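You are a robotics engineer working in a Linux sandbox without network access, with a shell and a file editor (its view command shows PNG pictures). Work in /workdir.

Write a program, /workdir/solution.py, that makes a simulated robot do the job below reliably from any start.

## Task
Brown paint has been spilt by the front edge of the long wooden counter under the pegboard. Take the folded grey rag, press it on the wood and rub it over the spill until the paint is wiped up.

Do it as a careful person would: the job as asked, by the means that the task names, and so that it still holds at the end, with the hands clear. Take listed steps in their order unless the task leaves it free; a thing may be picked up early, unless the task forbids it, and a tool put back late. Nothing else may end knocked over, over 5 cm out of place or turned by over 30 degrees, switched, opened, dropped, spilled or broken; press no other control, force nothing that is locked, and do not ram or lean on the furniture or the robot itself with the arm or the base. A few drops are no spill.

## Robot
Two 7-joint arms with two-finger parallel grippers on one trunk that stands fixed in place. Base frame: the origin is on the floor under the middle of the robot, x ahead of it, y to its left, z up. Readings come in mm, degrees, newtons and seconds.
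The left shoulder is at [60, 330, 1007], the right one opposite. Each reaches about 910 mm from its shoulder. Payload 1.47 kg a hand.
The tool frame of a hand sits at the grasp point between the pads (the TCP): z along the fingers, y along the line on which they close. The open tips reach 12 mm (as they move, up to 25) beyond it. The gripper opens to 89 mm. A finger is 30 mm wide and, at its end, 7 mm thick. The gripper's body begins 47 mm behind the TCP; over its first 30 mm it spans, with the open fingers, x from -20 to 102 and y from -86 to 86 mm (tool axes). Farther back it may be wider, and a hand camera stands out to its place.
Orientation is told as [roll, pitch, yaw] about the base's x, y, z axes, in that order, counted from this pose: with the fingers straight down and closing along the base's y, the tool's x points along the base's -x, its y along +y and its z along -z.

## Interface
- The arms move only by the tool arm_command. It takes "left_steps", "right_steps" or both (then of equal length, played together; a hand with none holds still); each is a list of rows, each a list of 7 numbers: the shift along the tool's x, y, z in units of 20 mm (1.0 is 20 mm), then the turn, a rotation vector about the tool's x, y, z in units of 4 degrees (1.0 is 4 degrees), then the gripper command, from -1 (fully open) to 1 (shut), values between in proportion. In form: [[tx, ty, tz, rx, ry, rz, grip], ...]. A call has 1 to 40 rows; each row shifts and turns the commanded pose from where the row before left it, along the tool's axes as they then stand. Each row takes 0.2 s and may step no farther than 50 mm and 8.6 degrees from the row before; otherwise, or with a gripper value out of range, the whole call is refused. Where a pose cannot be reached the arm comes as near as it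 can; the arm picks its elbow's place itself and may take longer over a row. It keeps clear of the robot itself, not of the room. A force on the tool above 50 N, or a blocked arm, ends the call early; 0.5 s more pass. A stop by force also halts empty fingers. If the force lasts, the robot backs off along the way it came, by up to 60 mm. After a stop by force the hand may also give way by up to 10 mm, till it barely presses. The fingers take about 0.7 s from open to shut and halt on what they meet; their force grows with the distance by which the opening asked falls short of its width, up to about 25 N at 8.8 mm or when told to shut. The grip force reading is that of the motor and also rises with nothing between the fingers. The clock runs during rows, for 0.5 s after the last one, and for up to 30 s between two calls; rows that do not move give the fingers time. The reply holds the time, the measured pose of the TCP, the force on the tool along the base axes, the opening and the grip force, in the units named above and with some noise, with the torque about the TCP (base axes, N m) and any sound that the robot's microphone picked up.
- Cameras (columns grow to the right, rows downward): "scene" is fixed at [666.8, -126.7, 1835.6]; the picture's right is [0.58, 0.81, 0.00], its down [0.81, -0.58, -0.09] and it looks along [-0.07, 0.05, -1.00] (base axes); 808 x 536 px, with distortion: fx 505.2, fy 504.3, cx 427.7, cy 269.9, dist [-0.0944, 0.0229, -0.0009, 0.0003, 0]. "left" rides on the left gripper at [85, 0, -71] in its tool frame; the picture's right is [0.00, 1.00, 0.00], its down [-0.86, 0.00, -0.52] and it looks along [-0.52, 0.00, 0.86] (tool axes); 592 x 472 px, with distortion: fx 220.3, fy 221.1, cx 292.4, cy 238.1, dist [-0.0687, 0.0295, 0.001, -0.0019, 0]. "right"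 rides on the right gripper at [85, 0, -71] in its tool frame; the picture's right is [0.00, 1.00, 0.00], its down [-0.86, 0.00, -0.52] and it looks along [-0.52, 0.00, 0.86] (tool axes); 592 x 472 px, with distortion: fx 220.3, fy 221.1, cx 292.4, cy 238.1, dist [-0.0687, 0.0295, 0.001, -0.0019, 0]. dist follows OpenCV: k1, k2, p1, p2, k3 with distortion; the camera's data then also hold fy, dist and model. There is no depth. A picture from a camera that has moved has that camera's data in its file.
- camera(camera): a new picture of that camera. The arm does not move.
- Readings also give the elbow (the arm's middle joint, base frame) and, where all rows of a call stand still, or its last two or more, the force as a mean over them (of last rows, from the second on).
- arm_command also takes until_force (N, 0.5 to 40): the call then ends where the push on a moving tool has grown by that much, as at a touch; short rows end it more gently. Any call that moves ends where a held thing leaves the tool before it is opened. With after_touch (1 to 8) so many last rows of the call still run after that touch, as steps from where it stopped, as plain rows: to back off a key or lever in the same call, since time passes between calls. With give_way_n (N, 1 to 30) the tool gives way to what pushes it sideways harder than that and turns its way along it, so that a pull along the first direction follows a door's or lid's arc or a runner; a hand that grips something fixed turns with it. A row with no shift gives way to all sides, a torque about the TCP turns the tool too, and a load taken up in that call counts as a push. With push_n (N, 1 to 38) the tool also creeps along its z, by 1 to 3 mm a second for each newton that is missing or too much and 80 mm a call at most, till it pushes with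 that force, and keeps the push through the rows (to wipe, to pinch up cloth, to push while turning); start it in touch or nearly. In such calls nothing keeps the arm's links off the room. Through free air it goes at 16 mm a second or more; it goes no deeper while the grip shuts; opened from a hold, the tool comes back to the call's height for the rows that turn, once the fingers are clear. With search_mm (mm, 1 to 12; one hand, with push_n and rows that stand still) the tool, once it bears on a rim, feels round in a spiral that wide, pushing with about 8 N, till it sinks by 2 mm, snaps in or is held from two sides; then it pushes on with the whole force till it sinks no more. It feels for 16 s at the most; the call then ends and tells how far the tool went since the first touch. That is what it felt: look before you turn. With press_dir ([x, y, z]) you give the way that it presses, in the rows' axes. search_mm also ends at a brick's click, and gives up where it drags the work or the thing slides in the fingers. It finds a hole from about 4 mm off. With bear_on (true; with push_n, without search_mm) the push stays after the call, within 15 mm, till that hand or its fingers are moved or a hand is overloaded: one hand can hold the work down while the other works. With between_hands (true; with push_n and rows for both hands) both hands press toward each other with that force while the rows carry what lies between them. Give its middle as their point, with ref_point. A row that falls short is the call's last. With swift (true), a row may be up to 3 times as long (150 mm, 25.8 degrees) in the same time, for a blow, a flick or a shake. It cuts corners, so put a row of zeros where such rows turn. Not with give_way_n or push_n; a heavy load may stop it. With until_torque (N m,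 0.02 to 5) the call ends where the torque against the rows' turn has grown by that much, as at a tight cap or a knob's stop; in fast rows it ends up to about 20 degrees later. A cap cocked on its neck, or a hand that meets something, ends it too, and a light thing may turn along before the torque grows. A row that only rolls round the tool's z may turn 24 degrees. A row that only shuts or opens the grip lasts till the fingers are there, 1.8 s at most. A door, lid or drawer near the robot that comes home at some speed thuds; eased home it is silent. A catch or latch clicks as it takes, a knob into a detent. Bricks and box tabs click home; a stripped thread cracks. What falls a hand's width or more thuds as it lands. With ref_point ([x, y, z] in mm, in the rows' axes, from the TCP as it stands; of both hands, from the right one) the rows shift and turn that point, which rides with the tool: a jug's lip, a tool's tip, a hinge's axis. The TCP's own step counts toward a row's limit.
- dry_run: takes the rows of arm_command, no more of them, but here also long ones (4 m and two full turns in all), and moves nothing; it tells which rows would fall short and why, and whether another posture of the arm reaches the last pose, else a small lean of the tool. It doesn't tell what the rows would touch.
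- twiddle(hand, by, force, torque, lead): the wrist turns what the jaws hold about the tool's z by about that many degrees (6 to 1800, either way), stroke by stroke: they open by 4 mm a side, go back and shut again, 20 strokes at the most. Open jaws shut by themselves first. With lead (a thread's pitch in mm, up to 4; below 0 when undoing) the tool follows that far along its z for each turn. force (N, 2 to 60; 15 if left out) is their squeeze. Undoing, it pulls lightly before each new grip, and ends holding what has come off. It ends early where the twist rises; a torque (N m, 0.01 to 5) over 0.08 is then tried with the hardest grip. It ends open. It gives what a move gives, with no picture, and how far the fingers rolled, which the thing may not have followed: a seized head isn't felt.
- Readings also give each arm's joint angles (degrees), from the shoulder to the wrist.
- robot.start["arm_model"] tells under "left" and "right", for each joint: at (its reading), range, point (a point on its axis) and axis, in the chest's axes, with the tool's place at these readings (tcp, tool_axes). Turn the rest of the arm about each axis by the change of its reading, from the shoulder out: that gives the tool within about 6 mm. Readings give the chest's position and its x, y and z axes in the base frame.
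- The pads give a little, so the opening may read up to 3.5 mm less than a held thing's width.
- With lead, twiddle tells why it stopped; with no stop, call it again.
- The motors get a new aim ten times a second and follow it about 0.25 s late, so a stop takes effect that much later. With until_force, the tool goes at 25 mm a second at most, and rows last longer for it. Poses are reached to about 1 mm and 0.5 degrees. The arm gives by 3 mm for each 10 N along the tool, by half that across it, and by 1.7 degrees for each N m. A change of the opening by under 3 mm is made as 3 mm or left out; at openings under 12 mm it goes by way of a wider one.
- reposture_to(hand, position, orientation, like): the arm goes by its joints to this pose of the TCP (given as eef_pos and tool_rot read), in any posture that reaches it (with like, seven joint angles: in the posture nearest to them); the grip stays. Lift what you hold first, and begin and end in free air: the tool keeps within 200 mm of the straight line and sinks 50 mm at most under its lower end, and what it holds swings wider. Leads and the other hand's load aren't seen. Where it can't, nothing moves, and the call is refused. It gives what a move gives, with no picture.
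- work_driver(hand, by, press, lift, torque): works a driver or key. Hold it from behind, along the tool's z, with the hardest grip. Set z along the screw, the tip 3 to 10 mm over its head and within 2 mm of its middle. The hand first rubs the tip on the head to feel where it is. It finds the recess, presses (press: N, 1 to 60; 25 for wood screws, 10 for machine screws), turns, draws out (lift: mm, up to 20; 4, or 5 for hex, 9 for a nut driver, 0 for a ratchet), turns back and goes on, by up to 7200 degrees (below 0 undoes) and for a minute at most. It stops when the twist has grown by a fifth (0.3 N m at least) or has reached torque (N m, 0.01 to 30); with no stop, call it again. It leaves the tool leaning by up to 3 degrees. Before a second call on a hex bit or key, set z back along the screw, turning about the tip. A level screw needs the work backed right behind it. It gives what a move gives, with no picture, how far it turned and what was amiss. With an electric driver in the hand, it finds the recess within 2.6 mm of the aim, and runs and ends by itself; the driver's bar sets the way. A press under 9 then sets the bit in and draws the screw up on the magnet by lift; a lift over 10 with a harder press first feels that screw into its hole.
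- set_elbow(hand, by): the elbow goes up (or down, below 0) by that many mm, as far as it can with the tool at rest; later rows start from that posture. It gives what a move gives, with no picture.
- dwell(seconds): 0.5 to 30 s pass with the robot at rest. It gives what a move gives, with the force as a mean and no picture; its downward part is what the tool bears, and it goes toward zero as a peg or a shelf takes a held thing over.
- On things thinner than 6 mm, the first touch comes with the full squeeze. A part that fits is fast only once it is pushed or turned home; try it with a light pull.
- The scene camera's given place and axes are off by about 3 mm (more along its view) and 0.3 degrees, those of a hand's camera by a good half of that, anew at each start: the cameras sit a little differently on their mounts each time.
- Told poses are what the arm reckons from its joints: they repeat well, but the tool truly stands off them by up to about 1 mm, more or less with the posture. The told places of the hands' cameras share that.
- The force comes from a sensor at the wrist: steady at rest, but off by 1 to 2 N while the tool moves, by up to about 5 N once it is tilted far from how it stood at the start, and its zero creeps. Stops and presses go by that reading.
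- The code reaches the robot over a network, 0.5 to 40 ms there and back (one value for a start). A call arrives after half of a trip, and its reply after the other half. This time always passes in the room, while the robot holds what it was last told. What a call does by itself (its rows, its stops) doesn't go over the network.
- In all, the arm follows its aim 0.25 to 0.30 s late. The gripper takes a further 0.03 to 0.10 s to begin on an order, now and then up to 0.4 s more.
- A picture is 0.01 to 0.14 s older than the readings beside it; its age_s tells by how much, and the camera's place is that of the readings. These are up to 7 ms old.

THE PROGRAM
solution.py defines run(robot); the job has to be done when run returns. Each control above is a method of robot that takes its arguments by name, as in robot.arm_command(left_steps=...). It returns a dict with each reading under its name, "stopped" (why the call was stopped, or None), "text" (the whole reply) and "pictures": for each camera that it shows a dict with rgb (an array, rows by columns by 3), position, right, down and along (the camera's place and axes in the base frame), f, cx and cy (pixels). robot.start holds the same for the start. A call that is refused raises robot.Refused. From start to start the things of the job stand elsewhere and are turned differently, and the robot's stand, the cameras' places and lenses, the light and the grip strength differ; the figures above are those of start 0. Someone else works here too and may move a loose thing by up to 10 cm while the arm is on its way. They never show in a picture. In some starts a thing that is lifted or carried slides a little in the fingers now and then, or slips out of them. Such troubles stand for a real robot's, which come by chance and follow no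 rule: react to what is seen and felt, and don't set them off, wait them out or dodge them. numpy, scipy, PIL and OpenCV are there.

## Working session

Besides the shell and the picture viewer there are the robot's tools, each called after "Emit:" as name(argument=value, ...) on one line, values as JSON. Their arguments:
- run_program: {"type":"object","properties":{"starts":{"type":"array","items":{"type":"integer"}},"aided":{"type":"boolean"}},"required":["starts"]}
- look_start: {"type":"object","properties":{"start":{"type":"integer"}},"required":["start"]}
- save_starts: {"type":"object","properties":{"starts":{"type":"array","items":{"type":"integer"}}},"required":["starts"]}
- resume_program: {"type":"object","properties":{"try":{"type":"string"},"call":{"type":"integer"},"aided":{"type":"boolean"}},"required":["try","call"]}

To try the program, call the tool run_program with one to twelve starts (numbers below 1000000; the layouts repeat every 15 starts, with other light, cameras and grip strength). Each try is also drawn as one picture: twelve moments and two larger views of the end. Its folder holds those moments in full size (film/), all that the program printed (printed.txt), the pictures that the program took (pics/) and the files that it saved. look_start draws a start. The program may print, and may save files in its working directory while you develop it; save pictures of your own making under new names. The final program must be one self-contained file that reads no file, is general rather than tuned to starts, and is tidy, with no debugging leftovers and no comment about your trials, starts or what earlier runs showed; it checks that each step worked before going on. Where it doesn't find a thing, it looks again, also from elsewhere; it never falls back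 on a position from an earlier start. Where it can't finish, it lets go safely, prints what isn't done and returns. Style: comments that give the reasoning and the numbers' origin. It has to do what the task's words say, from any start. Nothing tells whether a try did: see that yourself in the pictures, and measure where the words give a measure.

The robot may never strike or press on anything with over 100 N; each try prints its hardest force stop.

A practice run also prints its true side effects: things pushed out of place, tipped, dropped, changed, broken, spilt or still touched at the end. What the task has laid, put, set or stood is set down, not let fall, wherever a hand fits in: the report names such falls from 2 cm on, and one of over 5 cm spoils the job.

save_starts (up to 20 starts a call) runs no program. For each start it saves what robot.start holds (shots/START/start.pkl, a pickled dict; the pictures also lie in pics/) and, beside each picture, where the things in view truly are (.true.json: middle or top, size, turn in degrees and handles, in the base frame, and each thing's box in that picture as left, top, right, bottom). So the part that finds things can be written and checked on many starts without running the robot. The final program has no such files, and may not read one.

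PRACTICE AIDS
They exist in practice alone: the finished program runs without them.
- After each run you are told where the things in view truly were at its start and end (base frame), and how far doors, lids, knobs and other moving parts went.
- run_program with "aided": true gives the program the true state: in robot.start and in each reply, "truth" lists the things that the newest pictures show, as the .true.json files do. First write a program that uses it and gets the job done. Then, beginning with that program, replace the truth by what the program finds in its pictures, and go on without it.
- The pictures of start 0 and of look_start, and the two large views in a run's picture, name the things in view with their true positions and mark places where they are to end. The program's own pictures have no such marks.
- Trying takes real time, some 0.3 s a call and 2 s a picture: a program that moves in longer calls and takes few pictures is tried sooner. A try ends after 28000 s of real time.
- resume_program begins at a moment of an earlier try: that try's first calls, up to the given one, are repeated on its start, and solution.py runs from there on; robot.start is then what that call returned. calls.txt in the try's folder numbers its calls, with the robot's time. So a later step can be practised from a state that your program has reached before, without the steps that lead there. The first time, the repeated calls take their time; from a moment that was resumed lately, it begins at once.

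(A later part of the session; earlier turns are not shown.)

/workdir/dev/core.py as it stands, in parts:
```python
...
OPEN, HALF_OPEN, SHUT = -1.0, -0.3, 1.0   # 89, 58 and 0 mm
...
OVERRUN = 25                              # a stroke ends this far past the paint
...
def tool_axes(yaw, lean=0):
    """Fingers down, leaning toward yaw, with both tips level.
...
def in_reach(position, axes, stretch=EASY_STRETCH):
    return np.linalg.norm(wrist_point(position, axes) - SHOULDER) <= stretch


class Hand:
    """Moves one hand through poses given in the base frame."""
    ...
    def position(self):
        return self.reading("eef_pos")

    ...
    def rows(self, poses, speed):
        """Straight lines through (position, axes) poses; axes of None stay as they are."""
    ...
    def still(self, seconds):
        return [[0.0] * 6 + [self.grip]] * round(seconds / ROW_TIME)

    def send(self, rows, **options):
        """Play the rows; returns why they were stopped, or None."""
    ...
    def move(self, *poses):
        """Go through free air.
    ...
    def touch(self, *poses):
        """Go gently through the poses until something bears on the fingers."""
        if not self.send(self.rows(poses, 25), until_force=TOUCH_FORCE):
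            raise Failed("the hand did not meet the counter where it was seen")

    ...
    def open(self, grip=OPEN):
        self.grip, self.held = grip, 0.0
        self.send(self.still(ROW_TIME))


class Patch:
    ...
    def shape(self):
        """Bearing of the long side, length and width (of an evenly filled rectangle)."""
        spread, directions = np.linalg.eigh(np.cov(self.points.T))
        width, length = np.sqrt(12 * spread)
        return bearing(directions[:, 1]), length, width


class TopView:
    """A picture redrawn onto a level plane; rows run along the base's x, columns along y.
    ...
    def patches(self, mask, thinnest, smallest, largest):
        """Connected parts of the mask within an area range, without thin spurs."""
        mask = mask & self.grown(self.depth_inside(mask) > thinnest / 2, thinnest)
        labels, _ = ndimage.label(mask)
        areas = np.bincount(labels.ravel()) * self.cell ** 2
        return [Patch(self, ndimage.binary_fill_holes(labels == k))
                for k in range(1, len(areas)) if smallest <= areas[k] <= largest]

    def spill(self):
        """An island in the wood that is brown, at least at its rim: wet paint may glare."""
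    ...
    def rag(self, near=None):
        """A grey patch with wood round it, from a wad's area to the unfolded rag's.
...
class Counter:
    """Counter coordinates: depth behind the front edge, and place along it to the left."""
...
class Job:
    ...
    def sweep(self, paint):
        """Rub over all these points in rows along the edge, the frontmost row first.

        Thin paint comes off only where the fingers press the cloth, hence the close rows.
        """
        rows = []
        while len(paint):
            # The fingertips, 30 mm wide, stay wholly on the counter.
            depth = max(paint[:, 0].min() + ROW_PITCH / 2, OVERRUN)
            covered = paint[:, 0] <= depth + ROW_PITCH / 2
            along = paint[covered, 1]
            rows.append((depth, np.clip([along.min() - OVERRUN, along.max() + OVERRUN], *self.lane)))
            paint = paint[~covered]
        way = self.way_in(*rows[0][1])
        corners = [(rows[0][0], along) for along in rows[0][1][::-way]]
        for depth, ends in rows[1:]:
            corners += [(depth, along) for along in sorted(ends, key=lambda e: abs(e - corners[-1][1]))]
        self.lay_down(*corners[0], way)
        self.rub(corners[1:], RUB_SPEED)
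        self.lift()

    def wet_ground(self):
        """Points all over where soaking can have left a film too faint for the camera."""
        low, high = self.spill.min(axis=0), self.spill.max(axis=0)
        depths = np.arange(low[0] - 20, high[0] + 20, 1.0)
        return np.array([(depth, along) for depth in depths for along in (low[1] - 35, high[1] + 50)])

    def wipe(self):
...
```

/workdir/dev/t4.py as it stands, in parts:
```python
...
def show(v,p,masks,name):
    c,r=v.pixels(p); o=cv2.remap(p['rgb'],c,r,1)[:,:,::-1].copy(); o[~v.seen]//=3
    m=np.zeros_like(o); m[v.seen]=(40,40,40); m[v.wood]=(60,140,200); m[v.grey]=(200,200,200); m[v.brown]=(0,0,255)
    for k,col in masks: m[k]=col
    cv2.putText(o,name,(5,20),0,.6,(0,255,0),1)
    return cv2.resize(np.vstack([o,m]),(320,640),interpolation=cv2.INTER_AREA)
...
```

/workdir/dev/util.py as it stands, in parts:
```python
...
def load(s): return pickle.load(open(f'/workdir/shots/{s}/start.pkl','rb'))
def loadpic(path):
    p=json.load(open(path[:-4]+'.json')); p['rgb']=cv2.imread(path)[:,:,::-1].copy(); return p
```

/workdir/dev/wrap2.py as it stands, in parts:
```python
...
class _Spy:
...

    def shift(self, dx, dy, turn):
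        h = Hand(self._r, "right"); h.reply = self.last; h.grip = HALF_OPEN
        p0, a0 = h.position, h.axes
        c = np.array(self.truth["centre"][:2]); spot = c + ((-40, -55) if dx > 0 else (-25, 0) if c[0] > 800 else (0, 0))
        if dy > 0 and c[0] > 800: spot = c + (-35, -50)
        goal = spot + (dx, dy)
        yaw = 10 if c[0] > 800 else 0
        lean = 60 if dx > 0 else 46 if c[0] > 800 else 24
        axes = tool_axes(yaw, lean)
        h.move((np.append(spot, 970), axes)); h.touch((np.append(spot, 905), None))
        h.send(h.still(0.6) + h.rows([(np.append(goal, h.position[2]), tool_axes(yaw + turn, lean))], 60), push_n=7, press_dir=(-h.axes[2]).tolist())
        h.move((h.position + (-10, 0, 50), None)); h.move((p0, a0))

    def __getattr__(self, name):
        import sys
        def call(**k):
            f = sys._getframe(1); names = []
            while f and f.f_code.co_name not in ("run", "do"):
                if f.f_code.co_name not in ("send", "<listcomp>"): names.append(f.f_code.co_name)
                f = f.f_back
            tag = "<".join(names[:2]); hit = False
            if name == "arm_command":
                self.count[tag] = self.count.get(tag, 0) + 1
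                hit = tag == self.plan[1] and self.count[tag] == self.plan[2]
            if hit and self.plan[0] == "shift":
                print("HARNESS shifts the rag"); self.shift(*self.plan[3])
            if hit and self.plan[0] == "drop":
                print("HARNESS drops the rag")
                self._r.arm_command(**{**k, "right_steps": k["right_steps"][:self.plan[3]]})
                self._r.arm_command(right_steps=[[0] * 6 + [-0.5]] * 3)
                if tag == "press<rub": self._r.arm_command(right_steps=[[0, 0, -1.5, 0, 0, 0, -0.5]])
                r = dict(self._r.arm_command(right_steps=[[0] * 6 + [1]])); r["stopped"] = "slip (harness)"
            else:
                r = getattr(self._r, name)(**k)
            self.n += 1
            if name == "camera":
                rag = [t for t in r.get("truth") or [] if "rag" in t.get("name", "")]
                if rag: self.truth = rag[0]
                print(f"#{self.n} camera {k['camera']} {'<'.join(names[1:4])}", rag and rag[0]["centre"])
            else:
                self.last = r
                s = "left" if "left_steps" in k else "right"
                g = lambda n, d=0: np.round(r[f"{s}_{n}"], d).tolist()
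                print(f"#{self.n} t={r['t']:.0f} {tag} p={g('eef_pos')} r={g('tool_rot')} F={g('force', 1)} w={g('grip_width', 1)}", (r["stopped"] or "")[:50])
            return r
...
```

```bash
cd /workdir; for f in dev/util.py dev/t1.py dev/t4.py dev/t5.py dev/t7.py dev/t8.py dev/resid.py dev/ends.py dev/fk.py; do echo "=== $f"; cat $f; done; awk 'length>100{print FILENAME": "FNR": "length}' dev/core.py; nproc
```

```text
=== dev/util.py
import pickle,json,numpy as np,cv2
def project(pic,P):
    d=np.asarray(P,float)-np.asarray(pic['position'])
    z=d@np.asarray(pic['along']); x=d@np.asarray(pic['right'])/z; y=d@np.asarray(pic['down'])/z
    k1,k2,p1,p2,k3=pic.get('dist',np.zeros(5))
    r2=x*x+y*y; g=1+k1*r2+k2*r2**2+k3*r2**3
    u=x*g+2*p1*x*y+p2*(r2+2*x*x); v=y*g+p1*(r2+2*y*y)+2*p2*x*y
    return pic['f']*u+pic['cx'], pic.get('fy',pic['f'])*v+pic['cy'], z
def ortho(pic,x0,x1,y0,y1,z=900,res=1.0):
    X,Y=np.meshgrid(np.arange(x0,x1,res),np.arange(y0,y1,res),indexing='ij')
    u,v,d=project(pic,np.stack([X,Y,np.full_like(X,z,dtype=float)],-1))
    u[d<=0]=-10
    return cv2.remap(pic['rgb'],u.astype('f4'),v.astype('f4'),cv2.INTER_LINEAR)
def load(s): return pickle.load(open(f'/workdir/shots/{s}/start.pkl','rb'))
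def loadpic(path):
    p=json.load(open(path[:-4]+'.json')); p['rgb']=cv2.imread(path)[:,:,::-1].copy(); return p
=== dev/t1.py
import sys,time; sys.path.insert(0,'dev')
from util import *; import core
S=list(range(15))+list(range(100,120))
for s in S:
    d=load(s); t=json.load(open(f'shots/{s}/pics/000_scene.true.json'))
    c=[x for x in t['things'] if 'rag' in x['name']][0]['centre']; dy=c[1]+141
    t0=time.time()
    v=core.TopView(d['pictures']['scene'],900,(700,-150),600,3,False)
    sp=v.spill()
    v2=core.TopView(d['pictures']['scene'],908,(700,-150),600,3,False)
    on=v2.xy[...,0]>470
    r=v2.rag(on)
    cloth = v2.grey & on & (v2.light > -0.4) & (v2.light < 0.45)
    oth=[(np.rint(p.middle).tolist(),int(p.area),round(p.wood_around,2)) for p in v2.patches(cloth,16,3000,65000) if np.linalg.norm(p.middle-c[:2])>60]
    print(s,'spill',None if sp is None else (np.round(sp.middle-[0,dy]),int(sp.area)),'rag',None if r is None else (np.round(r.middle-c[:2]),int(r.area),np.round(r.shape()),round(r.wood_around,2),r.cut_off),oth,round(time.time()-t0,2))
=== dev/t4.py
import sys,time; sys.path.insert(0,'dev')
from util import *; import core
import glob
def show(v,p,masks,name):
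    c,r=v.pixels(p); o=cv2.remap(p['rgb'],c,r,1)[:,:,::-1].copy(); o[~v.seen]//=3
    m=np.zeros_like(o); m[v.seen]=(40,40,40); m[v.wood]=(60,140,200); m[v.grey]=(200,200,200); m[v.brown]=(0,0,255)
    for k,col in masks: m[k]=col
    cv2.putText(o,name,(5,20),0,.6,(0,255,0),1)
    return cv2.resize(np.vstack([o,m]),(320,640),interpolation=cv2.INTER_AREA)
if __name__=='__main__':
  ims=[]
  for f in ['003_start0/pics/004','003_start0/pics/012','003_start0/pics/018','003_start0/pics/023','007_start0/pics/023','007_start0/pics/027','007_start0/pics/033','007_start0/pics/037','007_start0/pics/040','007_start0/pics/049']:
    p=loadpic('runs/'+f+'_right.png')
    t0=time.time()
    v=core.TopView(p,900,(570,-100),260,1,True)
    sp=v.spill(); e=v.front_edge((570,-100))
    t1=time.time()
    v2=core.TopView(p,908,(750,-141),300,2,True)
    r=v2.rag(v2.xy[...,0]>469,np.array([800,-141]))
    print(f,np.round(p['position']),'spill',None if sp is None else (np.round(sp.middle),sp.area),'edge',None if e is None else (np.round(e[0],1),round(core.bearing(e[1]),2)),'rag',None if r is None else (np.round(r.middle),r.area,np.round(r.shape()),round(r.wood_around,2),r.cut_off),round(t1-t0,2))
    ims.append(show(v2,p,[(r.mask,(255,100,0))] if r else [],f[:3]+f[-4:]))
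  cv2.imwrite('dev/o.png',np.vstack([np.hstack(ims[:5]),np.hstack(ims[5:])]))
=== dev/t5.py
import sys,time; sys.path.insert(0,'dev')
from util import *; import core
ims=[]
for f in sys.argv[1:]:
    p=loadpic(f)
    t0=time.time()
    v=core.TopView(p,900,(570,-100),170,1,True)
    tr,cl=v.traces(v.xy[...,0]>467); cl&=(abs(v.right)>0.3)|(v.down<-0.6); tr&=cl
    zone=(v.xy[...,0]>467)&(v.xy[...,0]<670)&(abs(v.xy[...,1]+100)<140)
    print(f,np.round(p['position']),(tr&zone).sum(),cl[zone].mean().round(2),round(time.time()-t0,2))
    c,r=v.pixels(p); o=cv2.remap(p['rgb'],c,r,1)[:,:,::-1].copy(); o[~v.seen]//=3
    m=o.copy(); m[~cl]//=3; m[tr&zone]=(255,0,0)
    ims.append(np.vstack([o,m]))
cv2.imwrite('dev/o.png',np.hstack(ims))
=== dev/t7.py
import sys,glob; sys.path.insert(0,'dev')
from util import *; import core; from t4 import show
ims=[]
for f,xy in [(a.split(':')[0],tuple(map(float,a.split(':')[1].split(',')))) for a in sys.argv[1:]]:
    p=loadpic(f); hand='right' in f
    v=core.TopView(p,908,xy,300,2,hand); on=v.xy[...,0]>471
    cloth=v.grey&on&(v.light>-0.9)&(v.light<0.45)
    print(f,[(np.rint(q.middle).tolist(),int(q.area),round(float(q.wood_around),2),bool(q.cut_off),np.round(np.percentile(v.light[q.mask],[5,50,95]),2).tolist()) for q in v.patches(cloth,16,2000,65000)])
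    r=v.rag(on,np.array(xy))
    ims.append(show(v,p,[(r.mask,(255,100,0))] if r else [],f[9:17]+f[-14:-10]))
cv2.imwrite('dev/o.png',np.hstack(ims))
=== dev/t8.py
import sys,time; sys.path.insert(0,'dev')
from core import *; import core
class V: pass
def fake(mid,rot,L=240,W=120):
    v=TopView.__new__(TopView); v.cell=2; st=np.arange(-300,302,2.)
    v.xy=np.dstack(np.meshgrid(mid[0]+st,mid[1]+st,indexing='ij')); d=v.xy-mid
    m=(abs(d@heading(rot))<W/2)&(abs(d@heading(rot+90))<L/2); v.seen=np.ones_like(m); v.wood=~m
    return Patch(v,m)
for sh in (0,50,-50):
    j=Job.__new__(Job); j.counter=Counter(900,np.array([463.,0]),np.array([1.,0])); j.lane=(-214+sh,14+sh)
    for dx,dy,rot in [(0,0,0),(0,100,0),(0,-100,0),(70,70,0),(70,-70,0),(50,0,0),(80,0,0),(100,0,0),(-100,0,0),(0,0,30),(0,-70,-30),(-160,41,30),(-204,100,0)]:
        r=fake(np.array([901.+dx,-141+sh+dy]),rot); t=time.time()
        try:
            sp,yaw,lean=j.drag_hold(r); ax=tool_axes(yaw,lean); w=wrist_point(np.append(sp,931),ax); wh=wrist_point(np.append(sp,970),ax)
            print(sh,(dx,dy,rot),sp,yaw,lean,'wrist',np.rint(w),'gap',round(w[1]-95+318-sh),'stretch',round(np.linalg.norm(w-SHOULDER)),round(np.linalg.norm(wh-SHOULDER)),'in',sp[0]-r.points[:,0].min(),round(time.time()-t,2))
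        except Failed as e: print(sh,(dx,dy,rot),e)
=== dev/resid.py
"""last left/right residue views merged, per run"""
import sys,glob,re; sys.path.insert(0,'/workdir/dev')
from util import *
ims=[]
for d in sys.argv[1:]:
    y=float(re.search(r'at \[\s*\S+\s+(\S+)',open(d+'/printed.txt').read()).group(1))
    ps=[loadpic(f) for f in sorted(glob.glob(d+'/pics/*_right.png'))]
    L=[p for p in ps if p['position'][0]<660 and p['position'][2]>1140]
    a=[p for p in L if p['position'][1]<y-100][-1]; b=[p for p in L if p['position'][1]>y+100][-1]
    oa,ob=(ortho(p,445,690,y-180,y+180,res=.7) for p in (a,b)); h=oa.shape[1]//2
    o=np.hstack([ob[:,:h],oa[:,h:]])[:,:,::-1].copy()
    cv2.putText(o,d.split('/')[1],(4,o.shape[0]-6),0,.5,(0,255,255),1); ims.append(o[:350,:514])
while len(ims)%3: ims.append(ims[0]*0)
cv2.imwrite('dev/resid.png',np.vstack([np.hstack(ims[i:i+3]) for i in range(0,len(ims),3)]))
=== dev/ends.py
"""end views (the two large ones of film.png) of several runs"""
import sys,cv2,numpy as np
ims=[]
for d in sys.argv[1:]:
    f=cv2.imread(d+'/film.png')[600:]
    f=cv2.resize(f,(800,250),interpolation=cv2.INTER_AREA)
    cv2.putText(f,d.split('/')[1],(4,16),0,.55,(0,255,0),2); ims.append(f)
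if len(ims)%2: ims.append(ims[0]*0)
cv2.imwrite('dev/ends.png',np.vstack([np.hstack(ims[i:i+2]) for i in range(0,len(ims),2)]))
=== dev/fk.py
import sys,re,pickle; sys.path.insert(0,'/workdir/dev')
import numpy as np
from scipy.spatial.transform import Rotation as Rot
from scipy.optimize import least_squares
M=pickle.load(open('/workdir/shots/0/start.pkl','rb'))['arm_model']['right']
C=np.array([0,0,1007.])
def fk(q):
    R=np.eye(3); t=np.zeros(3); pts=[]; axs=[]
    for a,p,d in zip(np.array(M['axis']),np.array(M['point']),np.array(q)-M['at']):
        pts.append(R@p+t+C); axs.append(R@a)
        r=Rot.from_rotvec(a*d,degrees=True).as_matrix(); t=t+R@(p-r@p); R=R@r
    return R@np.array(M['tcp'])+t+C, R@np.array(M['tool_axes']).T, np.array(pts), np.array(axs)
def ik(p,rpy,el,q0=(20,-20,0,90,0,100,30)):
    A=Rot.from_euler('xyz',rpy,degrees=True).as_matrix()@np.diag([-1.,1,-1])
    def f(q):
        P,R,pts,ax=fk(q); return np.r_[P-p,Rot.from_matrix(A.T@R).as_rotvec(degrees=True)*5,(pts[3]-el)*.3]
    return least_squares(f,q0)
if __name__=='__main__':
  for run in sys.argv[1:]:
    q=np.array([88,-45,-46,118,-31,95,48.])
    for l in open(run+'/printed.txt'):
        m=re.match(r'(#\d+) t=\S+ (\S+) .*p=(\[.*?\]) r=(\[.*?\]) .*el=(\[.*?\])',l)
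        if not m or m[1]=='#1': continue
        p,r,el=(np.array(eval(m[k])) for k in (3,4,5))
        s=ik(p,r,el,q); q=s.x; P,R,pts,ax=fk(q)
        if int(m[1][1:]) in (9,11,13,14,16,20,40,41,49,50): print(m[1],m[2],p,r,'wrist',np.rint(pts[5]),'j6axis',np.round(ax[5],2),'cost',round(s.cost,1))
dev/core.py: 670: 101
dev/core.py: 675: 104
dev/core.py: 684: 102
2
```

```bash
cd /workdir; python - <<'E'
s=open('dev/core.py').read()
s=s.replace("""            rows.append((depth, np.clip([along.min() - OVERRUN, along.max() + OVERRUN], *self.lane)))
""","""            ends = np.clip([along.min() - OVERRUN, along.max() + OVERRUN], *self.lane)
            rows.append((depth, ends))
""")
s=s.replace("""            corners += [(depth, along) for along in sorted(ends, key=lambda e: abs(e - corners[-1][1]))]
""","""            nearer_first = ends[np.argsort(abs(ends - corners[-1][1]))]
            corners += [(depth, along) for along in nearer_first]
""")
s=s.replace("""        return np.array([(depth, along) for depth in depths for along in (low[1] - 35, high[1] + 50)])
""","""        flanks = low[1] - 35, high[1] + 50
        return np.array([(depth, along) for depth in depths for along in flanks])
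""")
open('dev/core.py','w').write(s)
E
awk 'length>100{print FILENAME": "FNR": "length}' dev/core.py
cat > dev/t1.py <<'E'
import sys,time; sys.path.insert(0,'dev')
from util import *; import core
S=list(range(15))+list(range(100,120))
for s in S:
    d=load(s); t=json.load(open(f'shots/{s}/pics/000_scene.true.json'))
    c=[x for x in t['things'] if 'rag' in x['name']][0]['centre']; dy=c[1]+141
    t0=time.time()
    v=core.TopView(d['pictures']['scene'],900,(700,-150),600,3,False)
    sp=v.spill()
    C=core.Counter(900,np.array([463.,0]),np.array([1.,0]))
    v2=core.TopView(d['pictures']['scene'],908,(700,-150),600,3,False,C)
    r=v2.rag()
    cloth = v2.grey & (v2.light > -0.4) & (v2.light < 0.45)
    oth=[(np.rint(p.middle).tolist(),int(p.area),round(float(p.wood_around),2)) for p in v2.patches(cloth,16,3000,65000) if np.linalg.norm(p.middle-c[:2])>60]
    print(s,'spill',None if sp is None else (np.round(sp.middle-[0,dy]),int(sp.area)),'rag',None if r is None else (np.round(r.middle-c[:2]),int(r.area),np.round(r.shape()),round(float(r.wood_around),2),bool(r.cut_off)),oth,round(time.time()-t0,2))
E
python dev/t1.py
```

```text
0 spill (array([ 574., -103.]), 4158) rag (array([-0., -1.]), 28827, array([ 89., 238., 121.]), 1.0, False) [([563.0, -408.0], 3870, 0.94)] 0.1
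1 spill (array([567., -97.]), 4248) rag (array([-7., -0.]), 27405, array([ 92., 234., 116.]), 1.0, True) [([518.0, -385.0], 4239, 0.84), ([629.0, -470.0], 8109, 0.23), ([637.0, 277.0], 12987, 0.45), ([1101.0, -399.0], 5958, 0.39)] 0.15
2 spill (array([572., -99.]), 4194) rag (array([-2.,  0.]), 27954, array([ 90., 236., 117.]), 1.0, True) [([534.0, -423.0], 4140, 0.88), ([651.0, -487.0], 7605, 0.19), ([1103.0, -456.0], 5922, 0.33)] 0.12
3 spill (array([568., -98.]), 4212) rag (array([-5.,  1.]), 28080, array([ 90., 237., 117.]), 1.0, True) [([527.0, -482.0], 4203, 0.86), ([643.0, -559.0], 7569, 0.21), ([879.0, -727.0], 3042, 0.87), ([1106.0, -506.0], 6183, 0.7)] 0.14
4 spill (array([ 569., -103.]), 4194) rag (array([-3., -2.]), 28854, array([ 89., 240., 120.]), 1.0, False) [([534.0, -418.0], 4230, 0.88), ([632.0, -472.0], 5463, 0.22), ([878.0, -674.0], 7524, 0.92), ([1118.0, -460.0], 15318, 0.45)] 0.13
5 spill (array([568., -99.]), 4248) rag (array([-3.,  1.]), 29106, array([ 89., 240., 121.]), 1.0, False) [([543.0, -417.0], 4122, 0.9), ([1141.0, 201.0], 41688, 0.46), ([1260.0, 358.0], 7128, 0.0)] 0.13
6 spill (array([ 565., -106.]), 4248) rag (array([-4., -6.]), 28791, array([ 89., 242., 119.]), 1.0, False) [([516.0, -436.0], 4320, 0.85), ([627.0, -507.0], 8334, 0.2), ([613.0, 217.0], 5499, 0.4)] 0.11
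7 spill (array([ 570., -101.]), 4221) rag (array([-4., -1.]), 28638, array([ 89., 239., 120.]), 1.0, True) [([1113.0, 132.0], 35226, 0.78)] 0.07
8 spill (array([ 570., -104.]), 4185) rag (array([-5., -7.]), 28134, array([ 90., 237., 118.]), 1.0, True) [([524.0, -442.0], 4230, 0.84), ([630.0, -526.0], 7434, 0.24), ([638.0, 206.0], 10314, 0.49), ([1100.0, -458.0], 3438, 0.44)] 0.12
9 spill (array([569., -98.]), 4248) rag (array([-2.,  3.]), 28467, array([ 90., 239., 119.]), 1.0, False) [([517.0, -464.0], 3879, 0.83), ([612.0, -521.0], 6912, 0.21), ([878.0, -712.0], 4266, 0.93)] 0.11
10 spill (array([ 570., -107.]), 4293) rag (array([-2., -4.]), 28656, array([ 89., 240., 119.]), 1.0, True) [([611.0, -368.0], 9720, 0.5), ([591.0, -706.0], 6867, 0.19)] 0.1
11 spill (array([ 567., -100.]), 4149) rag (array([-10.,  -2.]), 27144, array([ 92., 232., 116.]), 1.0, True) [([525.0, -494.0], 3951, 0.81), ([638.0, -590.0], 8289, 0.22), ([652.0, 122.0], 5211, 0.4), ([874.0, -690.0], 5085, 0.87), ([1098.0, -362.0], 4635, 0.36)] 0.13
12 spill (array([ 568., -110.]), 4167) rag (array([ -7., -12.]), 28278, array([ 91., 236., 119.]), 1.0, True) [([534.0, -439.0], 4257, 0.87), ([650.0, -510.0], 7317, 0.19), ([871.0, -652.0], 8298, 0.95), ([1111.0, -356.0], 10161, 0.48)] 0.13
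13 spill (array([568., -97.]), 4293) rag (array([-4.,  4.]), 29043, array([ 89., 240., 121.]), 1.0, False) [([546.0, -419.0], 4059, 0.89), ([1098.0, -678.0], 3114, 0.83)] 0.09
14 spill (array([ 566., -103.]), 4293) rag (array([-3., -2.]), 29457, array([ 89., 242., 122.]), 1.0, False) [([537.0, -426.0], 4176, 0.89)] 0.09
100 spill (array([ 571., -105.]), 4293) rag (array([-4., -1.]), 27999, array([ 86., 235., 119.]), 1.0, True) [([548.0, -349.0], 4131, 0.96), ([1123.0, 94.0], 19089, 0.43)] 0.1
101 spill (array([ 569., -103.]), 4194) rag (array([-6., -3.]), 28665, array([ 89., 239., 120.]), 1.0, False) [([532.0, -457.0], 4329, 0.91), ([654.0, -500.0], 8037, 0.21), ([878.0, -685.0], 3708, 0.74)] 0.14
102 spill (array([ 570., -105.]), 4239) rag (array([-1., -4.]), 28503, array([ 87., 238., 119.]), 1.0, True) [([544.0, -733.0], 3780, 0.59), ([576.0, -408.0], 9990, 0.7), ([1125.0, 187.0], 8631, 0.82)] 0.14
103 spill (array([571., -99.]), 4329) rag (array([-3.,  8.]), 27171, array([ 84., 231., 117.]), 1.0, True) [([545.0, -382.0], 4365, 0.95), ([633.0, -391.0], 3753, 0.58), ([1128.0, 54.0], 15156, 0.48)] 0.12
104 spill (array([567., -97.]), 4248) rag (array([-7.,  3.]), 28683, array([ 89., 240., 119.]), 1.0, False) [([547.0, -370.0], 3474, 0.89), ([656.0, -379.0], 8109, 0.59), ([1129.0, 365.0], 8091, 0.54)] 0.12
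105 spill (array([572., -96.]), 4122) rag (array([-2.,  4.]), 29232, array([ 89., 240., 122.]), 1.0, False) [([564.0, -445.0], 4149, 0.88), ([679.0, -541.0], 3600, 0.13), ([1096.0, -663.0], 3312, 0.44), ([1124.0, -232.0], 34236, 0.28), ([1259.0, -564.0], 13041, 0.0)] 0.12
106 spill (array([ 572., -102.]), 4248) rag (array([-1., -6.]), 28350, array([ 91., 235., 119.]), 1.0, True) [([552.0, -375.0], 4140, 0.95), ([1112.0, -260.0], 11799, 0.53)] 0.11
107 spill (array([ 575., -104.]), 4230) rag (array([-1., 12.]), 25272, array([ 82., 217., 118.]), 1.0, True) [([552.0, -394.0], 4257, 0.97), ([1118.0, 12.0], 11583, 0.44)] 0.11
108 spill (array([572., -99.]), 4203) rag (array([-2.,  3.]), 28683, array([ 89., 240., 119.]), 1.0, False) [([531.0, -457.0], 4275, 0.89), ([647.0, -501.0], 7740, 0.18)] 0.12
109 spill (array([ 566., -102.]), 4302) rag (array([-9.,  0.]), 28458, array([ 88., 236., 120.]), 1.0, True) [([550.0, -399.0], 3699, 0.96), ([1124.0, -32.0], 24039, 0.91)] 0.12
110 spill (array([ 571., -104.]), 4122) rag (array([-4., -3.]), 28449, array([ 89., 238., 120.]), 1.0, False) [([547.0, -419.0], 3789, 0.95), ([1105.0, -677.0], 4869, 0.49), ([1103.0, -478.0], 6813, 0.67)] 0.13
111 spill (array([ 565., -106.]), 4257) rag (array([-6., -6.]), 29052, array([ 89., 241., 120.]), 1.0, False) [([512.0, -420.0], 4104, 0.84), ([622.0, -470.0], 8433, 0.17)] 0.13
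112 spill (array([ 565., -104.]), 4131) rag (array([-10.,  -3.]), 28449, array([ 89., 238., 119.]), 1.0, False) [([533.0, -414.0], 4086, 0.85), ([623.0, -462.0], 3870, 0.19), ([1094.0, -678.0], 3375, 0.44), ([1108.0, -501.0], 9432, 0.55)] 0.12
113 spill (array([561., -97.]), 4248) rag (array([-14.,  -3.]), 26811, array([ 94., 229., 116.]), 1.0, True) [([522.0, -446.0], 4257, 0.84), ([639.0, -539.0], 8001, 0.22), ([628.0, 184.0], 4662, 0.58), ([1094.0, -328.0], 5706, 0.41)] 0.11
114 spill (array([ 561., -105.]), 4266) rag (array([-10.,  -3.]), 29349, array([ 90., 241., 122.]), 1.0, False) [([552.0, -489.0], 4194, 0.91), ([664.0, -562.0], 3582, 0.09), ([883.0, -713.0], 4311, 0.9), ([1103.0, -259.0], 26424, 0.44)] 0.11
115 spill (array([572., -99.]), 4311) rag (array([0., 2.]), 28944, array([ 89., 241., 120.]), 1.0, False) [([597.0, -374.0], 12546, 0.45), ([605.0, -723.0], 5958, 0.11)] 0.1
116 spill (array([564., -98.]), 4203) rag (array([-9.,  4.]), 28890, array([ 89., 240., 120.]), 1.0, False) [([548.0, -426.0], 3969, 0.97), ([661.0, -431.0], 5355, 0.55), ([1111.0, 115.0], 26928, 0.57), ([1197.0, 298.0], 7101, 0.02)] 0.11
117 spill (array([ 572., -103.]), 4230) rag (array([-1., -4.]), 28800, array([ 90., 238., 120.]), 1.0, True) [([547.0, -442.0], 3825, 0.91), ([883.0, -659.0], 10080, 0.92), ([1113.0, -378.0], 17289, 0.41)] 0.1
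118 spill (array([569., -97.]), 4194) rag (array([-3.,  2.]), 29142, array([ 89., 240., 121.]), 1.0, False) [([546.0, -414.0], 4131, 0.94), ([1097.0, -674.0], 3987, 0.45), ([1109.0, -426.0], 15228, 0.68)] 0.11
119 spill (array([575., -99.]), 4203) rag (array([  6., -11.]), 26325, array([ 82., 229., 115.]), 0.94, False) [([553.0, -465.0], 4122, 0.84), ([690.0, -582.0], 7677, 0.21), ([1107.0, -268.0], 18045, 0.45)] 0.1
```

```bash
cd /workdir; for s in 103 106; do echo == $s; grep -v '^ *$' runs/014_start$s/printed.txt | tail -32 | cut -c1-170; ls runs/014_start$s/pics | grep png | tr '\n' ' '; done
```

```text
== 103
#8 camera scene overview [901.0, -141.0, 906.0]
#9 t=16 move<look_for_rag p=[781.0, -132.0, 1054.0] r=[0.0, 30.0, -180.0] F=[-0.4, -0.4, -0.1] w=89.0 
#10 camera right rag_view<look_for_rag<find_rag [901.0, -141.0, 906.0]
#11 t=18 move<draw_near p=[872.0, -143.0, 972.0] r=[-0.0, 38.0, -167.0] F=[0.0, -0.2, 0.0] w=57.9 
#12 camera right rag_view<rag_has_stayed<draw_near [901.0, -141.0, 906.0]
#13 t=21 touch<draw_near p=[873.0, -143.0, 932.0] r=[-0.0, 38.0, -167.0] F=[-0.1, 0.0, 2.3] w=57.9 stopped in row 12 (right hand): the force on the t
#14 t=25 press<draw_near p=[672.0, -166.0, 931.0] r=[-0.0, 38.0, -166.0] F=[2.1, 0.1, 6.2] w=57.9 
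#15 t=26 move<draw_near p=[668.0, -165.0, 966.0] r=[0.0, 38.0, -166.0] F=[0.0, -0.2, 0.2] w=57.9 
#16 t=28 move<look_for_rag p=[656.0, -162.0, 1090.0] r=[0.0, 5.0, 180.0] F=[0.1, 0.0, 0.1] w=57.9 
#17 camera right rag_view<look_for_rag<find_rag [699.0, -163.0, 906.0]
#18 t=31 move<pinch p=[698.0, -162.0, 973.0] r=[0.0, 0.0, -179.0] F=[0.0, 0.0, 0.1] w=89.0 
#19 camera right rag_view<rag_has_stayed<pinch [699.0, -163.0, 906.0]
#20 t=34 touch<pinch p=[699.0, -162.0, 920.0] r=[0.0, 0.0, -179.0] F=[-0.2, 0.0, 2.3] w=89.0 stopped in row 14 (right hand): the force on the t
#21 t=35 press<pinch p=[699.0, -162.0, 918.0] r=[-0.0, 0.0, -179.0] F=[-1.0, -0.2, 8.3] w=89.3 
#22 t=39 press<pinch p=[700.0, -162.0, 931.0] r=[-0.0, 1.0, -179.0] F=[1.4, 0.5, 9.9] w=13.1 
#23 t=41 move<pinch p=[697.0, -163.0, 1053.0] r=[0.0, 5.0, -179.0] F=[0.0, 0.1, -0.5] w=12.8 
#24 t=42 move<lay_down p=[570.0, -190.0, 1051.0] r=[0.0, 0.0, -180.0] F=[-0.2, -0.2, -0.4] w=12.8 
#25 t=50 touch<lay_down p=[570.0, -56.0, 939.0] r=[-0.0, 0.0, 180.0] F=[0.7, 0.1, 2.7] w=12.8 stopped in row 38 (right hand): the force on the t
#26 t=51 touch<lay_down p=[570.0, -56.0, 939.0] r=[-0.0, 0.0, 180.0] F=[0.7, -0.1, 2.8] w=12.8 
HARNESS drops the rag
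#27 t=62 press<rub p=[569.0, -28.0, 957.0] r=[-0.0, 0.0, 180.0] F=[0.0, 0.0, 0.2] w=5.8 slip (harness)
#28 t=63 press<rub p=[569.0, -28.0, 957.0] r=[-0.0, 0.0, 180.0] F=[-0.2, -0.1, 0.1] w=5.8 
The wiping is not done: the hand was held up on the counter (slip (harness)).
#29 t=64 move<lift p=[569.0, -28.0, 1061.0] r=[0.0, -0.0, -180.0] F=[0.1, 0.2, -0.4] w=5.8 
#30 t=66 move<lay_down p=[697.0, -32.0, 1053.0] r=[-0.0, 14.0, -180.0] F=[0.1, 0.1, -0.3] w=5.8 
#31 t=74 touch<lay_down p=[697.0, -161.0, 940.0] r=[0.0, 0.0, 180.0] F=[0.1, -0.2, 2.4] w=5.8 stopped in row 38 (right hand): the force on the t
#32 t=75 touch<lay_down p=[697.0, -161.0, 940.0] r=[0.0, 0.0, 180.0] F=[0.3, -0.5, 2.7] w=5.8 
#33 t=76 open<let_go p=[696.0, -160.0, 938.0] r=[0.0, 0.0, 180.0] F=[-0.3, -0.1, 0.9] w=57.6 
#34 t=78 move<lift p=[696.0, -161.0, 1061.0] r=[0.0, 6.0, 180.0] F=[0.2, 0.1, -1.0] w=57.6 
#35 t=78 open<let_go p=[696.0, -161.0, 1061.0] r=[0.0, 6.0, 180.0] F=[-0.1, 0.0, 0.1] w=57.6 
#36 t=79 move<lift p=[696.0, -161.0, 1061.0] r=[0.0, 6.0, 180.0] F=[-0.1, 0.1, 0.1] w=57.6 
#37 t=82 move<stand_back p=[463.0, -182.0, 1140.0] r=[0.0, 0.0, -180.0] F=[0.1, -0.1, 0.0] w=57.6 
000_left.png 000_right.png 000_scene.png 002_scene.png 006_right.png 008_right.png 009_scene.png 011_right.png 014_right.png 020_right.png 023_right.png == 106
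#43 t=103 move<look_for_paint p=[528.0, -161.0, 1090.0] r=[0.0, -0.0, -180.0] F=[0.2, 0.0, -0.1] w=10.4 
#44 camera right look_for_paint<wipe [529.0, -164.0, 1039.0]
#45 t=104 move<look_for_paint p=[528.0, -48.0, 1089.0] r=[-0.0, -0.0, -180.0] F=[0.2, 0.1, -0.3] w=10.4 
#46 camera right look_for_paint<wipe [530.0, -52.0, 1038.0]
HARNESS drops the rag
#47 t=109 move<look_for_paint p=[527.0, 66.0, 1088.0] r=[0.0, 0.0, 180.0] F=[0.2, 0.1, 0.1] w=0.0 slip (harness)
#48 t=110 move<look_for_paint p=[527.0, 66.0, 1088.0] r=[0.0, 0.0, 180.0] F=[0.2, 0.1, 0.1] w=0.0 
The rag slipped out of the fingers.
#49 t=111 open<let_go p=[527.0, 66.0, 1088.0] r=[0.0, 0.0, 180.0] F=[0.1, 0.1, 0.2] w=58.0 
#50 t=112 move<lift p=[528.0, 67.0, 1059.0] r=[0.0, 0.0, 180.0] F=[0.1, -0.1, -0.1] w=58.0 
#51 t=113 move<look_for_rag p=[503.0, 67.0, 1091.0] r=[-0.0, -0.0, 180.0] F=[0.4, 0.1, -0.1] w=58.0 
#52 camera right rag_view<look_for_rag<find_rag [527.0, 71.0, 914.0]
#53 t=115 move<stand_back p=[463.0, -131.0, 1139.0] r=[-0.0, 0.0, 180.0] F=[0.0, 0.0, 0.1] w=58.0 
#54 camera scene overview<rag_places<find_rag [527.0, 71.0, 914.0]
#55 t=118 move<look_for_rag p=[503.0, 68.0, 1092.0] r=[0.0, -0.0, -180.0] F=[0.0, 0.0, -0.1] w=58.0 
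#56 camera right rag_view<look_for_rag<find_rag [527.0, 71.0, 914.0]
#57 t=121 move<look_for_rag p=[780.0, -161.0, 1062.0] r=[-0.0, 25.0, -180.0] F=[0.0, 0.4, -0.4] w=58.0 
#58 camera right rag_view<look_for_rag<find_rag [527.0, 71.0, 914.0]
#59 t=124 move<look_for_rag p=[742.0, 66.0, 1030.0] r=[-0.0, 40.0, 180.0] F=[0.1, 0.0, 0.7] w=58.0 
#60 camera right rag_view<look_for_rag<find_rag [527.0, 71.0, 914.0]
#61 t=126 move<look_for_rag p=[665.0, -160.0, 1085.0] r=[0.0, 10.0, 180.0] F=[0.3, 0.0, 0.0] w=58.0 
#62 camera right rag_view<look_for_rag<find_rag [527.0, 71.0, 914.0]
#63 t=129 move<look_for_rag p=[635.0, 68.0, 1070.0] r=[0.0, 20.0, 180.0] F=[-0.1, 0.1, 0.2] w=58.0 
#64 camera right rag_view<look_for_rag<find_rag [527.0, 71.0, 914.0]
#65 t=132 move<look_for_rag p=[539.0, -160.0, 1090.0] r=[-0.0, 0.0, -180.0] F=[0.1, 0.0, 0.3] w=58.0 
#66 camera right rag_view<look_for_rag<find_rag [527.0, 71.0, 914.0]
#67 t=135 move<look_for_rag p=[523.0, 67.0, 1087.0] r=[0.0, 5.0, 180.0] F=[0.1, 0.0, 0.3] w=58.0 
#68 camera right rag_view<look_for_rag<find_rag [527.0, 71.0, 914.0]
The wiping is not done: the rag was not found on the counter.
#69 t=136 open<let_go p=[523.0, 67.0, 1087.0] r=[0.0, 5.0, 180.0] F=[0.1, 0.0, 0.3] w=58.0 
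#70 t=138 move<lift p=[523.0, 67.0, 1061.0] r=[0.0, 0.0, -180.0] F=[0.0, -0.1, 0.5] w=58.0 
#71 t=141 move<stand_back p=[462.0, -130.0, 1138.0] r=[0.0, 0.0, -180.0] F=[0.1, 0.0, 0.2] w=58.0 
000_left.png 000_right.png 000_scene.png 002_scene.png 006_right.png 008_right.png 009_scene.png 011_right.png 013_right.png 020_right.png 022_right.png 039_right.png 041_right.png 043_right.png 057_right.png 059_right.png 068_right.png 071_scene.png 073_right.png 076_right.png 078_right.png 080_right.png 083_right.png 085_right.png 087_right.png 
```

```bash
cd /workdir; cat > dev/t7.py <<'E'
import sys,glob; sys.path.insert(0,'dev')
from util import *; import core; from t4 import show
ims=[]
C=core.Counter(900,np.array([463.,0]),np.array([1.,0]))
for f,xy in [(a.split(':')[0],tuple(map(float,a.split(':')[1].split(',')))) for a in sys.argv[1:]]:
    p=loadpic(f); hand='right' in f
    v=core.TopView(p,908,xy,300,2,hand,C)
    cloth=v.grey&(v.light>-0.9)&(v.light<0.45)
    print(f,[(np.rint(q.middle).tolist(),int(q.area),round(float(q.wood_around),2),bool(q.cut_off),np.round(np.percentile(v.light[q.mask],[5,50,95]),2).tolist()) for q in v.patches(cloth,16,2000,65000)])
    r=v.rag(np.array(xy))
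    ims.append(show(v,p,[(r.mask,(255,100,0))] if r else [],f[9:17]+f[-14:-10]))
cv2.imwrite('dev/o.png',np.hstack(ims))
E
P=runs/014_start106/pics; python dev/t7.py $P/068_right.png:527,67 $P/071_scene.png:527,67 $P/073_right.png:527,67 $P/085_right.png:560,-50 $P/087_right.png:560,-50
```

```text
runs/014_start106/pics/068_right.png [([526.0, 72.0], 15564, 0.97, True, [-0.08, 0.09, 0.18])]
runs/014_start106/pics/071_scene.png [([527.0, 70.0], 15364, 0.98, True, [-0.15, 0.05, 0.16])]
runs/014_start106/pics/073_right.png [([526.0, 72.0], 15516, 0.97, True, [-0.08, 0.08, 0.19])]
runs/014_start106/pics/085_right.png [([526.0, 76.0], 15520, 0.94, True, [-0.17, 0.08, 0.18])]
runs/014_start106/pics/087_right.png [([526.0, 72.0], 15284, 0.96, True, [-0.04, 0.09, 0.2])]
```

View /workdir/dev/o.png

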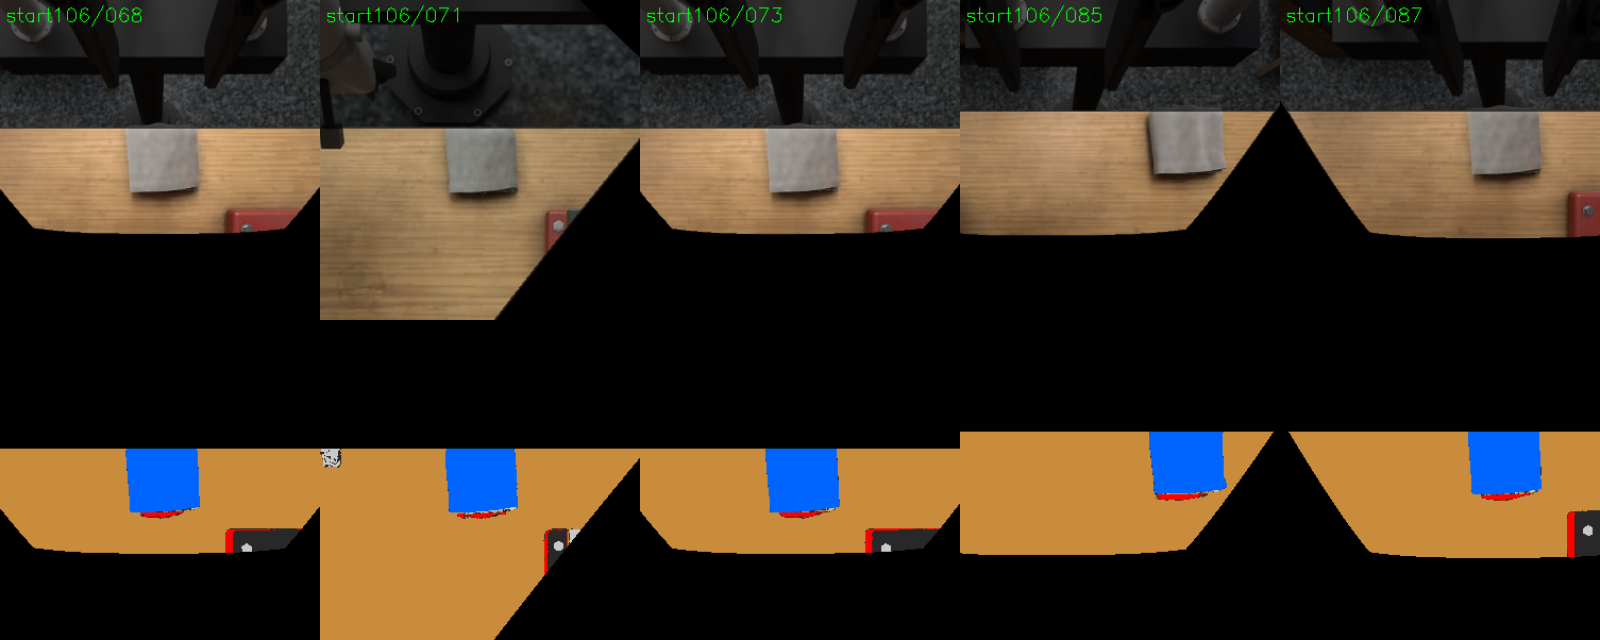

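```bash
cd /workdir; python - <<'E'
import sys; sys.path.insert(0,'dev')
from util import *
plans={100:('drop','move<pinch',2,5),101:('drop','move<lay_down',1,3),102:('drop','touch<lay_down',1,15),103:('drop','press<rub',1,25),
104:('none','',0,0),105:('none','',0,0),106:('drop','move<look_for_paint',6,9),107:('drop','move<lay_down',3,3),
108:('shift','move<draw_near',1,((-35,-40),(0,100),10,0)),109:('shift','move<draw_near',1,((-35,60),(0,-90),0,-10)),110:('shift','move<draw_near',1,((-45,0),(70,0),0,0)),111:('shift','move<pinch',1,((0,0),(0,95),0,-15)),
112:('none','',0,0),113:('none','',0,0),114:('none','',0,0),115:('none','',0,0),116:('none','',0,0),117:('none','',0,0),118:('none','',0,0),119:('none','',0,0)}
P={tuple(int(round(v)) for v in load(s)['pictures']['scene']['position']):p for s,p in plans.items()}
s=open('dev/wrap2.py').read()
import re
s=re.sub(r'_PLAN = .*\n','_PLAN = '+repr(P)+'\n',s,1)
a=s.index('    def shift(self'); b=s.index('    def __getattr__')
s=s[:a]+'''    def shift(self, off, by, yaw, turn):
        h = Hand(self._r, "right"); h.reply = self.last; h.grip = HALF_OPEN
        p0, a0 = h.position, h.axes
        spot = np.array(self.truth["centre"][:2]) + off
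        goal = spot + by
        lean = next((l for l in range(0, 61, 2) if all(in_reach(np.append(q, z), tool_axes(y, l), 642)
                    for q, y in ((spot, yaw), (goal, yaw + turn)) for z in (931, 965))), 60)
        print("HARNESS", spot, goal, lean)
        axes = tool_axes(yaw, lean)
        h.move((np.append(spot, 970), axes)); h.touch((np.append(spot, 905), None))
        h.send(h.still(0.6) + h.rows([(np.append(goal, h.position[2]), tool_axes(yaw + turn, lean))], 60), push_n=7, press_dir=(-h.axes[2]).tolist())
        h.move((h.position + (-10, 0, 50), None)); h.move((p0, a0))

'''+s[b:]
s=s.replace("""w={g('grip_width', 1)}", (r""","""w={g('grip_width', 1)} el={g('elbow')}", (r""")
open('dev/wrap2.py','w').write(s)
for st in plans:
    t=json.load(open(f'shots/{st}/pics/000_scene.true.json')); print(st,[x['centre'] for x in t['things'] if 'rag' in x['name']])
E
cp dev/core.py dev/core_v3.py; cat dev/core.py dev/wrap2.py > solution.py; python -c "import solution"; tail -45 solution.py | cut -c1-220
```

```text
100 [[901.0, -91.0, 906.0]]
101 [[901.0, -191.0, 906.0]]
102 [[901.0, -141.0, 906.0]]
103 [[901.0, -141.0, 906.0]]
104 [[901.0, -141.0, 906.0]]
105 [[901.0, -141.0, 906.0]]
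106 [[901.0, -91.0, 906.0]]
107 [[901.0, -141.0, 906.0]]
108 [[901.0, -191.0, 906.0]]
109 [[901.0, -141.0, 906.0]]
110 [[901.0, -141.0, 906.0]]
111 [[901.0, -141.0, 906.0]]
112 [[901.0, -141.0, 906.0]]
113 [[901.0, -141.0, 906.0]]
114 [[901.0, -190.0, 906.0]]
115 [[901.0, -91.0, 906.0]]
116 [[901.0, -190.0, 906.0]]
117 [[901.0, -141.0, 906.0]]
118 [[901.0, -141.0, 906.0]]
119 [[901.0, -141.0, 906.0]]
                    for q, y in ((spot, yaw), (goal, yaw + turn)) for z in (931, 965))), 60)
        print("HARNESS", spot, goal, lean)
        axes = tool_axes(yaw, lean)
        h.move((np.append(spot, 970), axes)); h.touch((np.append(spot, 905), None))
        h.send(h.still(0.6) + h.rows([(np.append(goal, h.position[2]), tool_axes(yaw + turn, lean))], 60), push_n=7, press_dir=(-h.axes[2]).tolist())
        h.move((h.position + (-10, 0, 50), None)); h.move((p0, a0))

    def __getattr__(self, name):
        import sys
        def call(**k):
            f = sys._getframe(1); names = []
            while f and f.f_code.co_name not in ("run", "do"):
                if f.f_code.co_name not in ("send", "<listcomp>"): names.append(f.f_code.co_name)
                f = f.f_back
            tag = "<".join(names[:2]); hit = False
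            if name == "arm_command":
                self.count[tag] = self.count.get(tag, 0) + 1
                hit = tag == self.plan[1] and self.count[tag] == self.plan[2]
            if hit and self.plan[0] == "shift":
                print("HARNESS shifts the rag"); self.shift(*self.plan[3])
            if hit and self.plan[0] == "drop":
                print("HARNESS drops the rag")
                self._r.arm_command(**{**k, "right_steps": k["right_steps"][:self.plan[3]]})
                self._r.arm_command(right_steps=[[0] * 6 + [-0.5]] * 3)
                if tag == "press<rub": self._r.arm_command(right_steps=[[0, 0, -1.5, 0, 0, 0, -0.5]])
                r = dict(self._r.arm_command(right_steps=[[0] * 6 + [1]])); r["stopped"] = "slip (harness)"
            else:
                r = getattr(self._r, name)(**k)
            self.n += 1
            if name == "camera":
                rag = [t for t in r.get("truth") or [] if "rag" in t.get("name", "")]
                if rag: self.truth = rag[0]
                print(f"#{self.n} camera {k['camera']} {'<'.join(names[1:4])}", rag and rag[0]["centre"])
            else:
                self.last = r
                s = "left" if "left_steps" in k else "right"
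                g = lambda n, d=0: np.round(r[f"{s}_{n}"], d).tolist()
                print(f"#{self.n} t={r['t']:.0f} {tag} p={g('eef_pos')} r={g('tool_rot')} F={g('force', 1)} w={g('grip_width', 1)} el={g('elbow')}", (r["stopped"] or "")[:50])
            return r
        return call


def run(robot):
    _plain_run(_Spy(robot))
    print(" " * 2500)<stdin>:10: DeprecationWarning: 'count' is passed as positional argument
```

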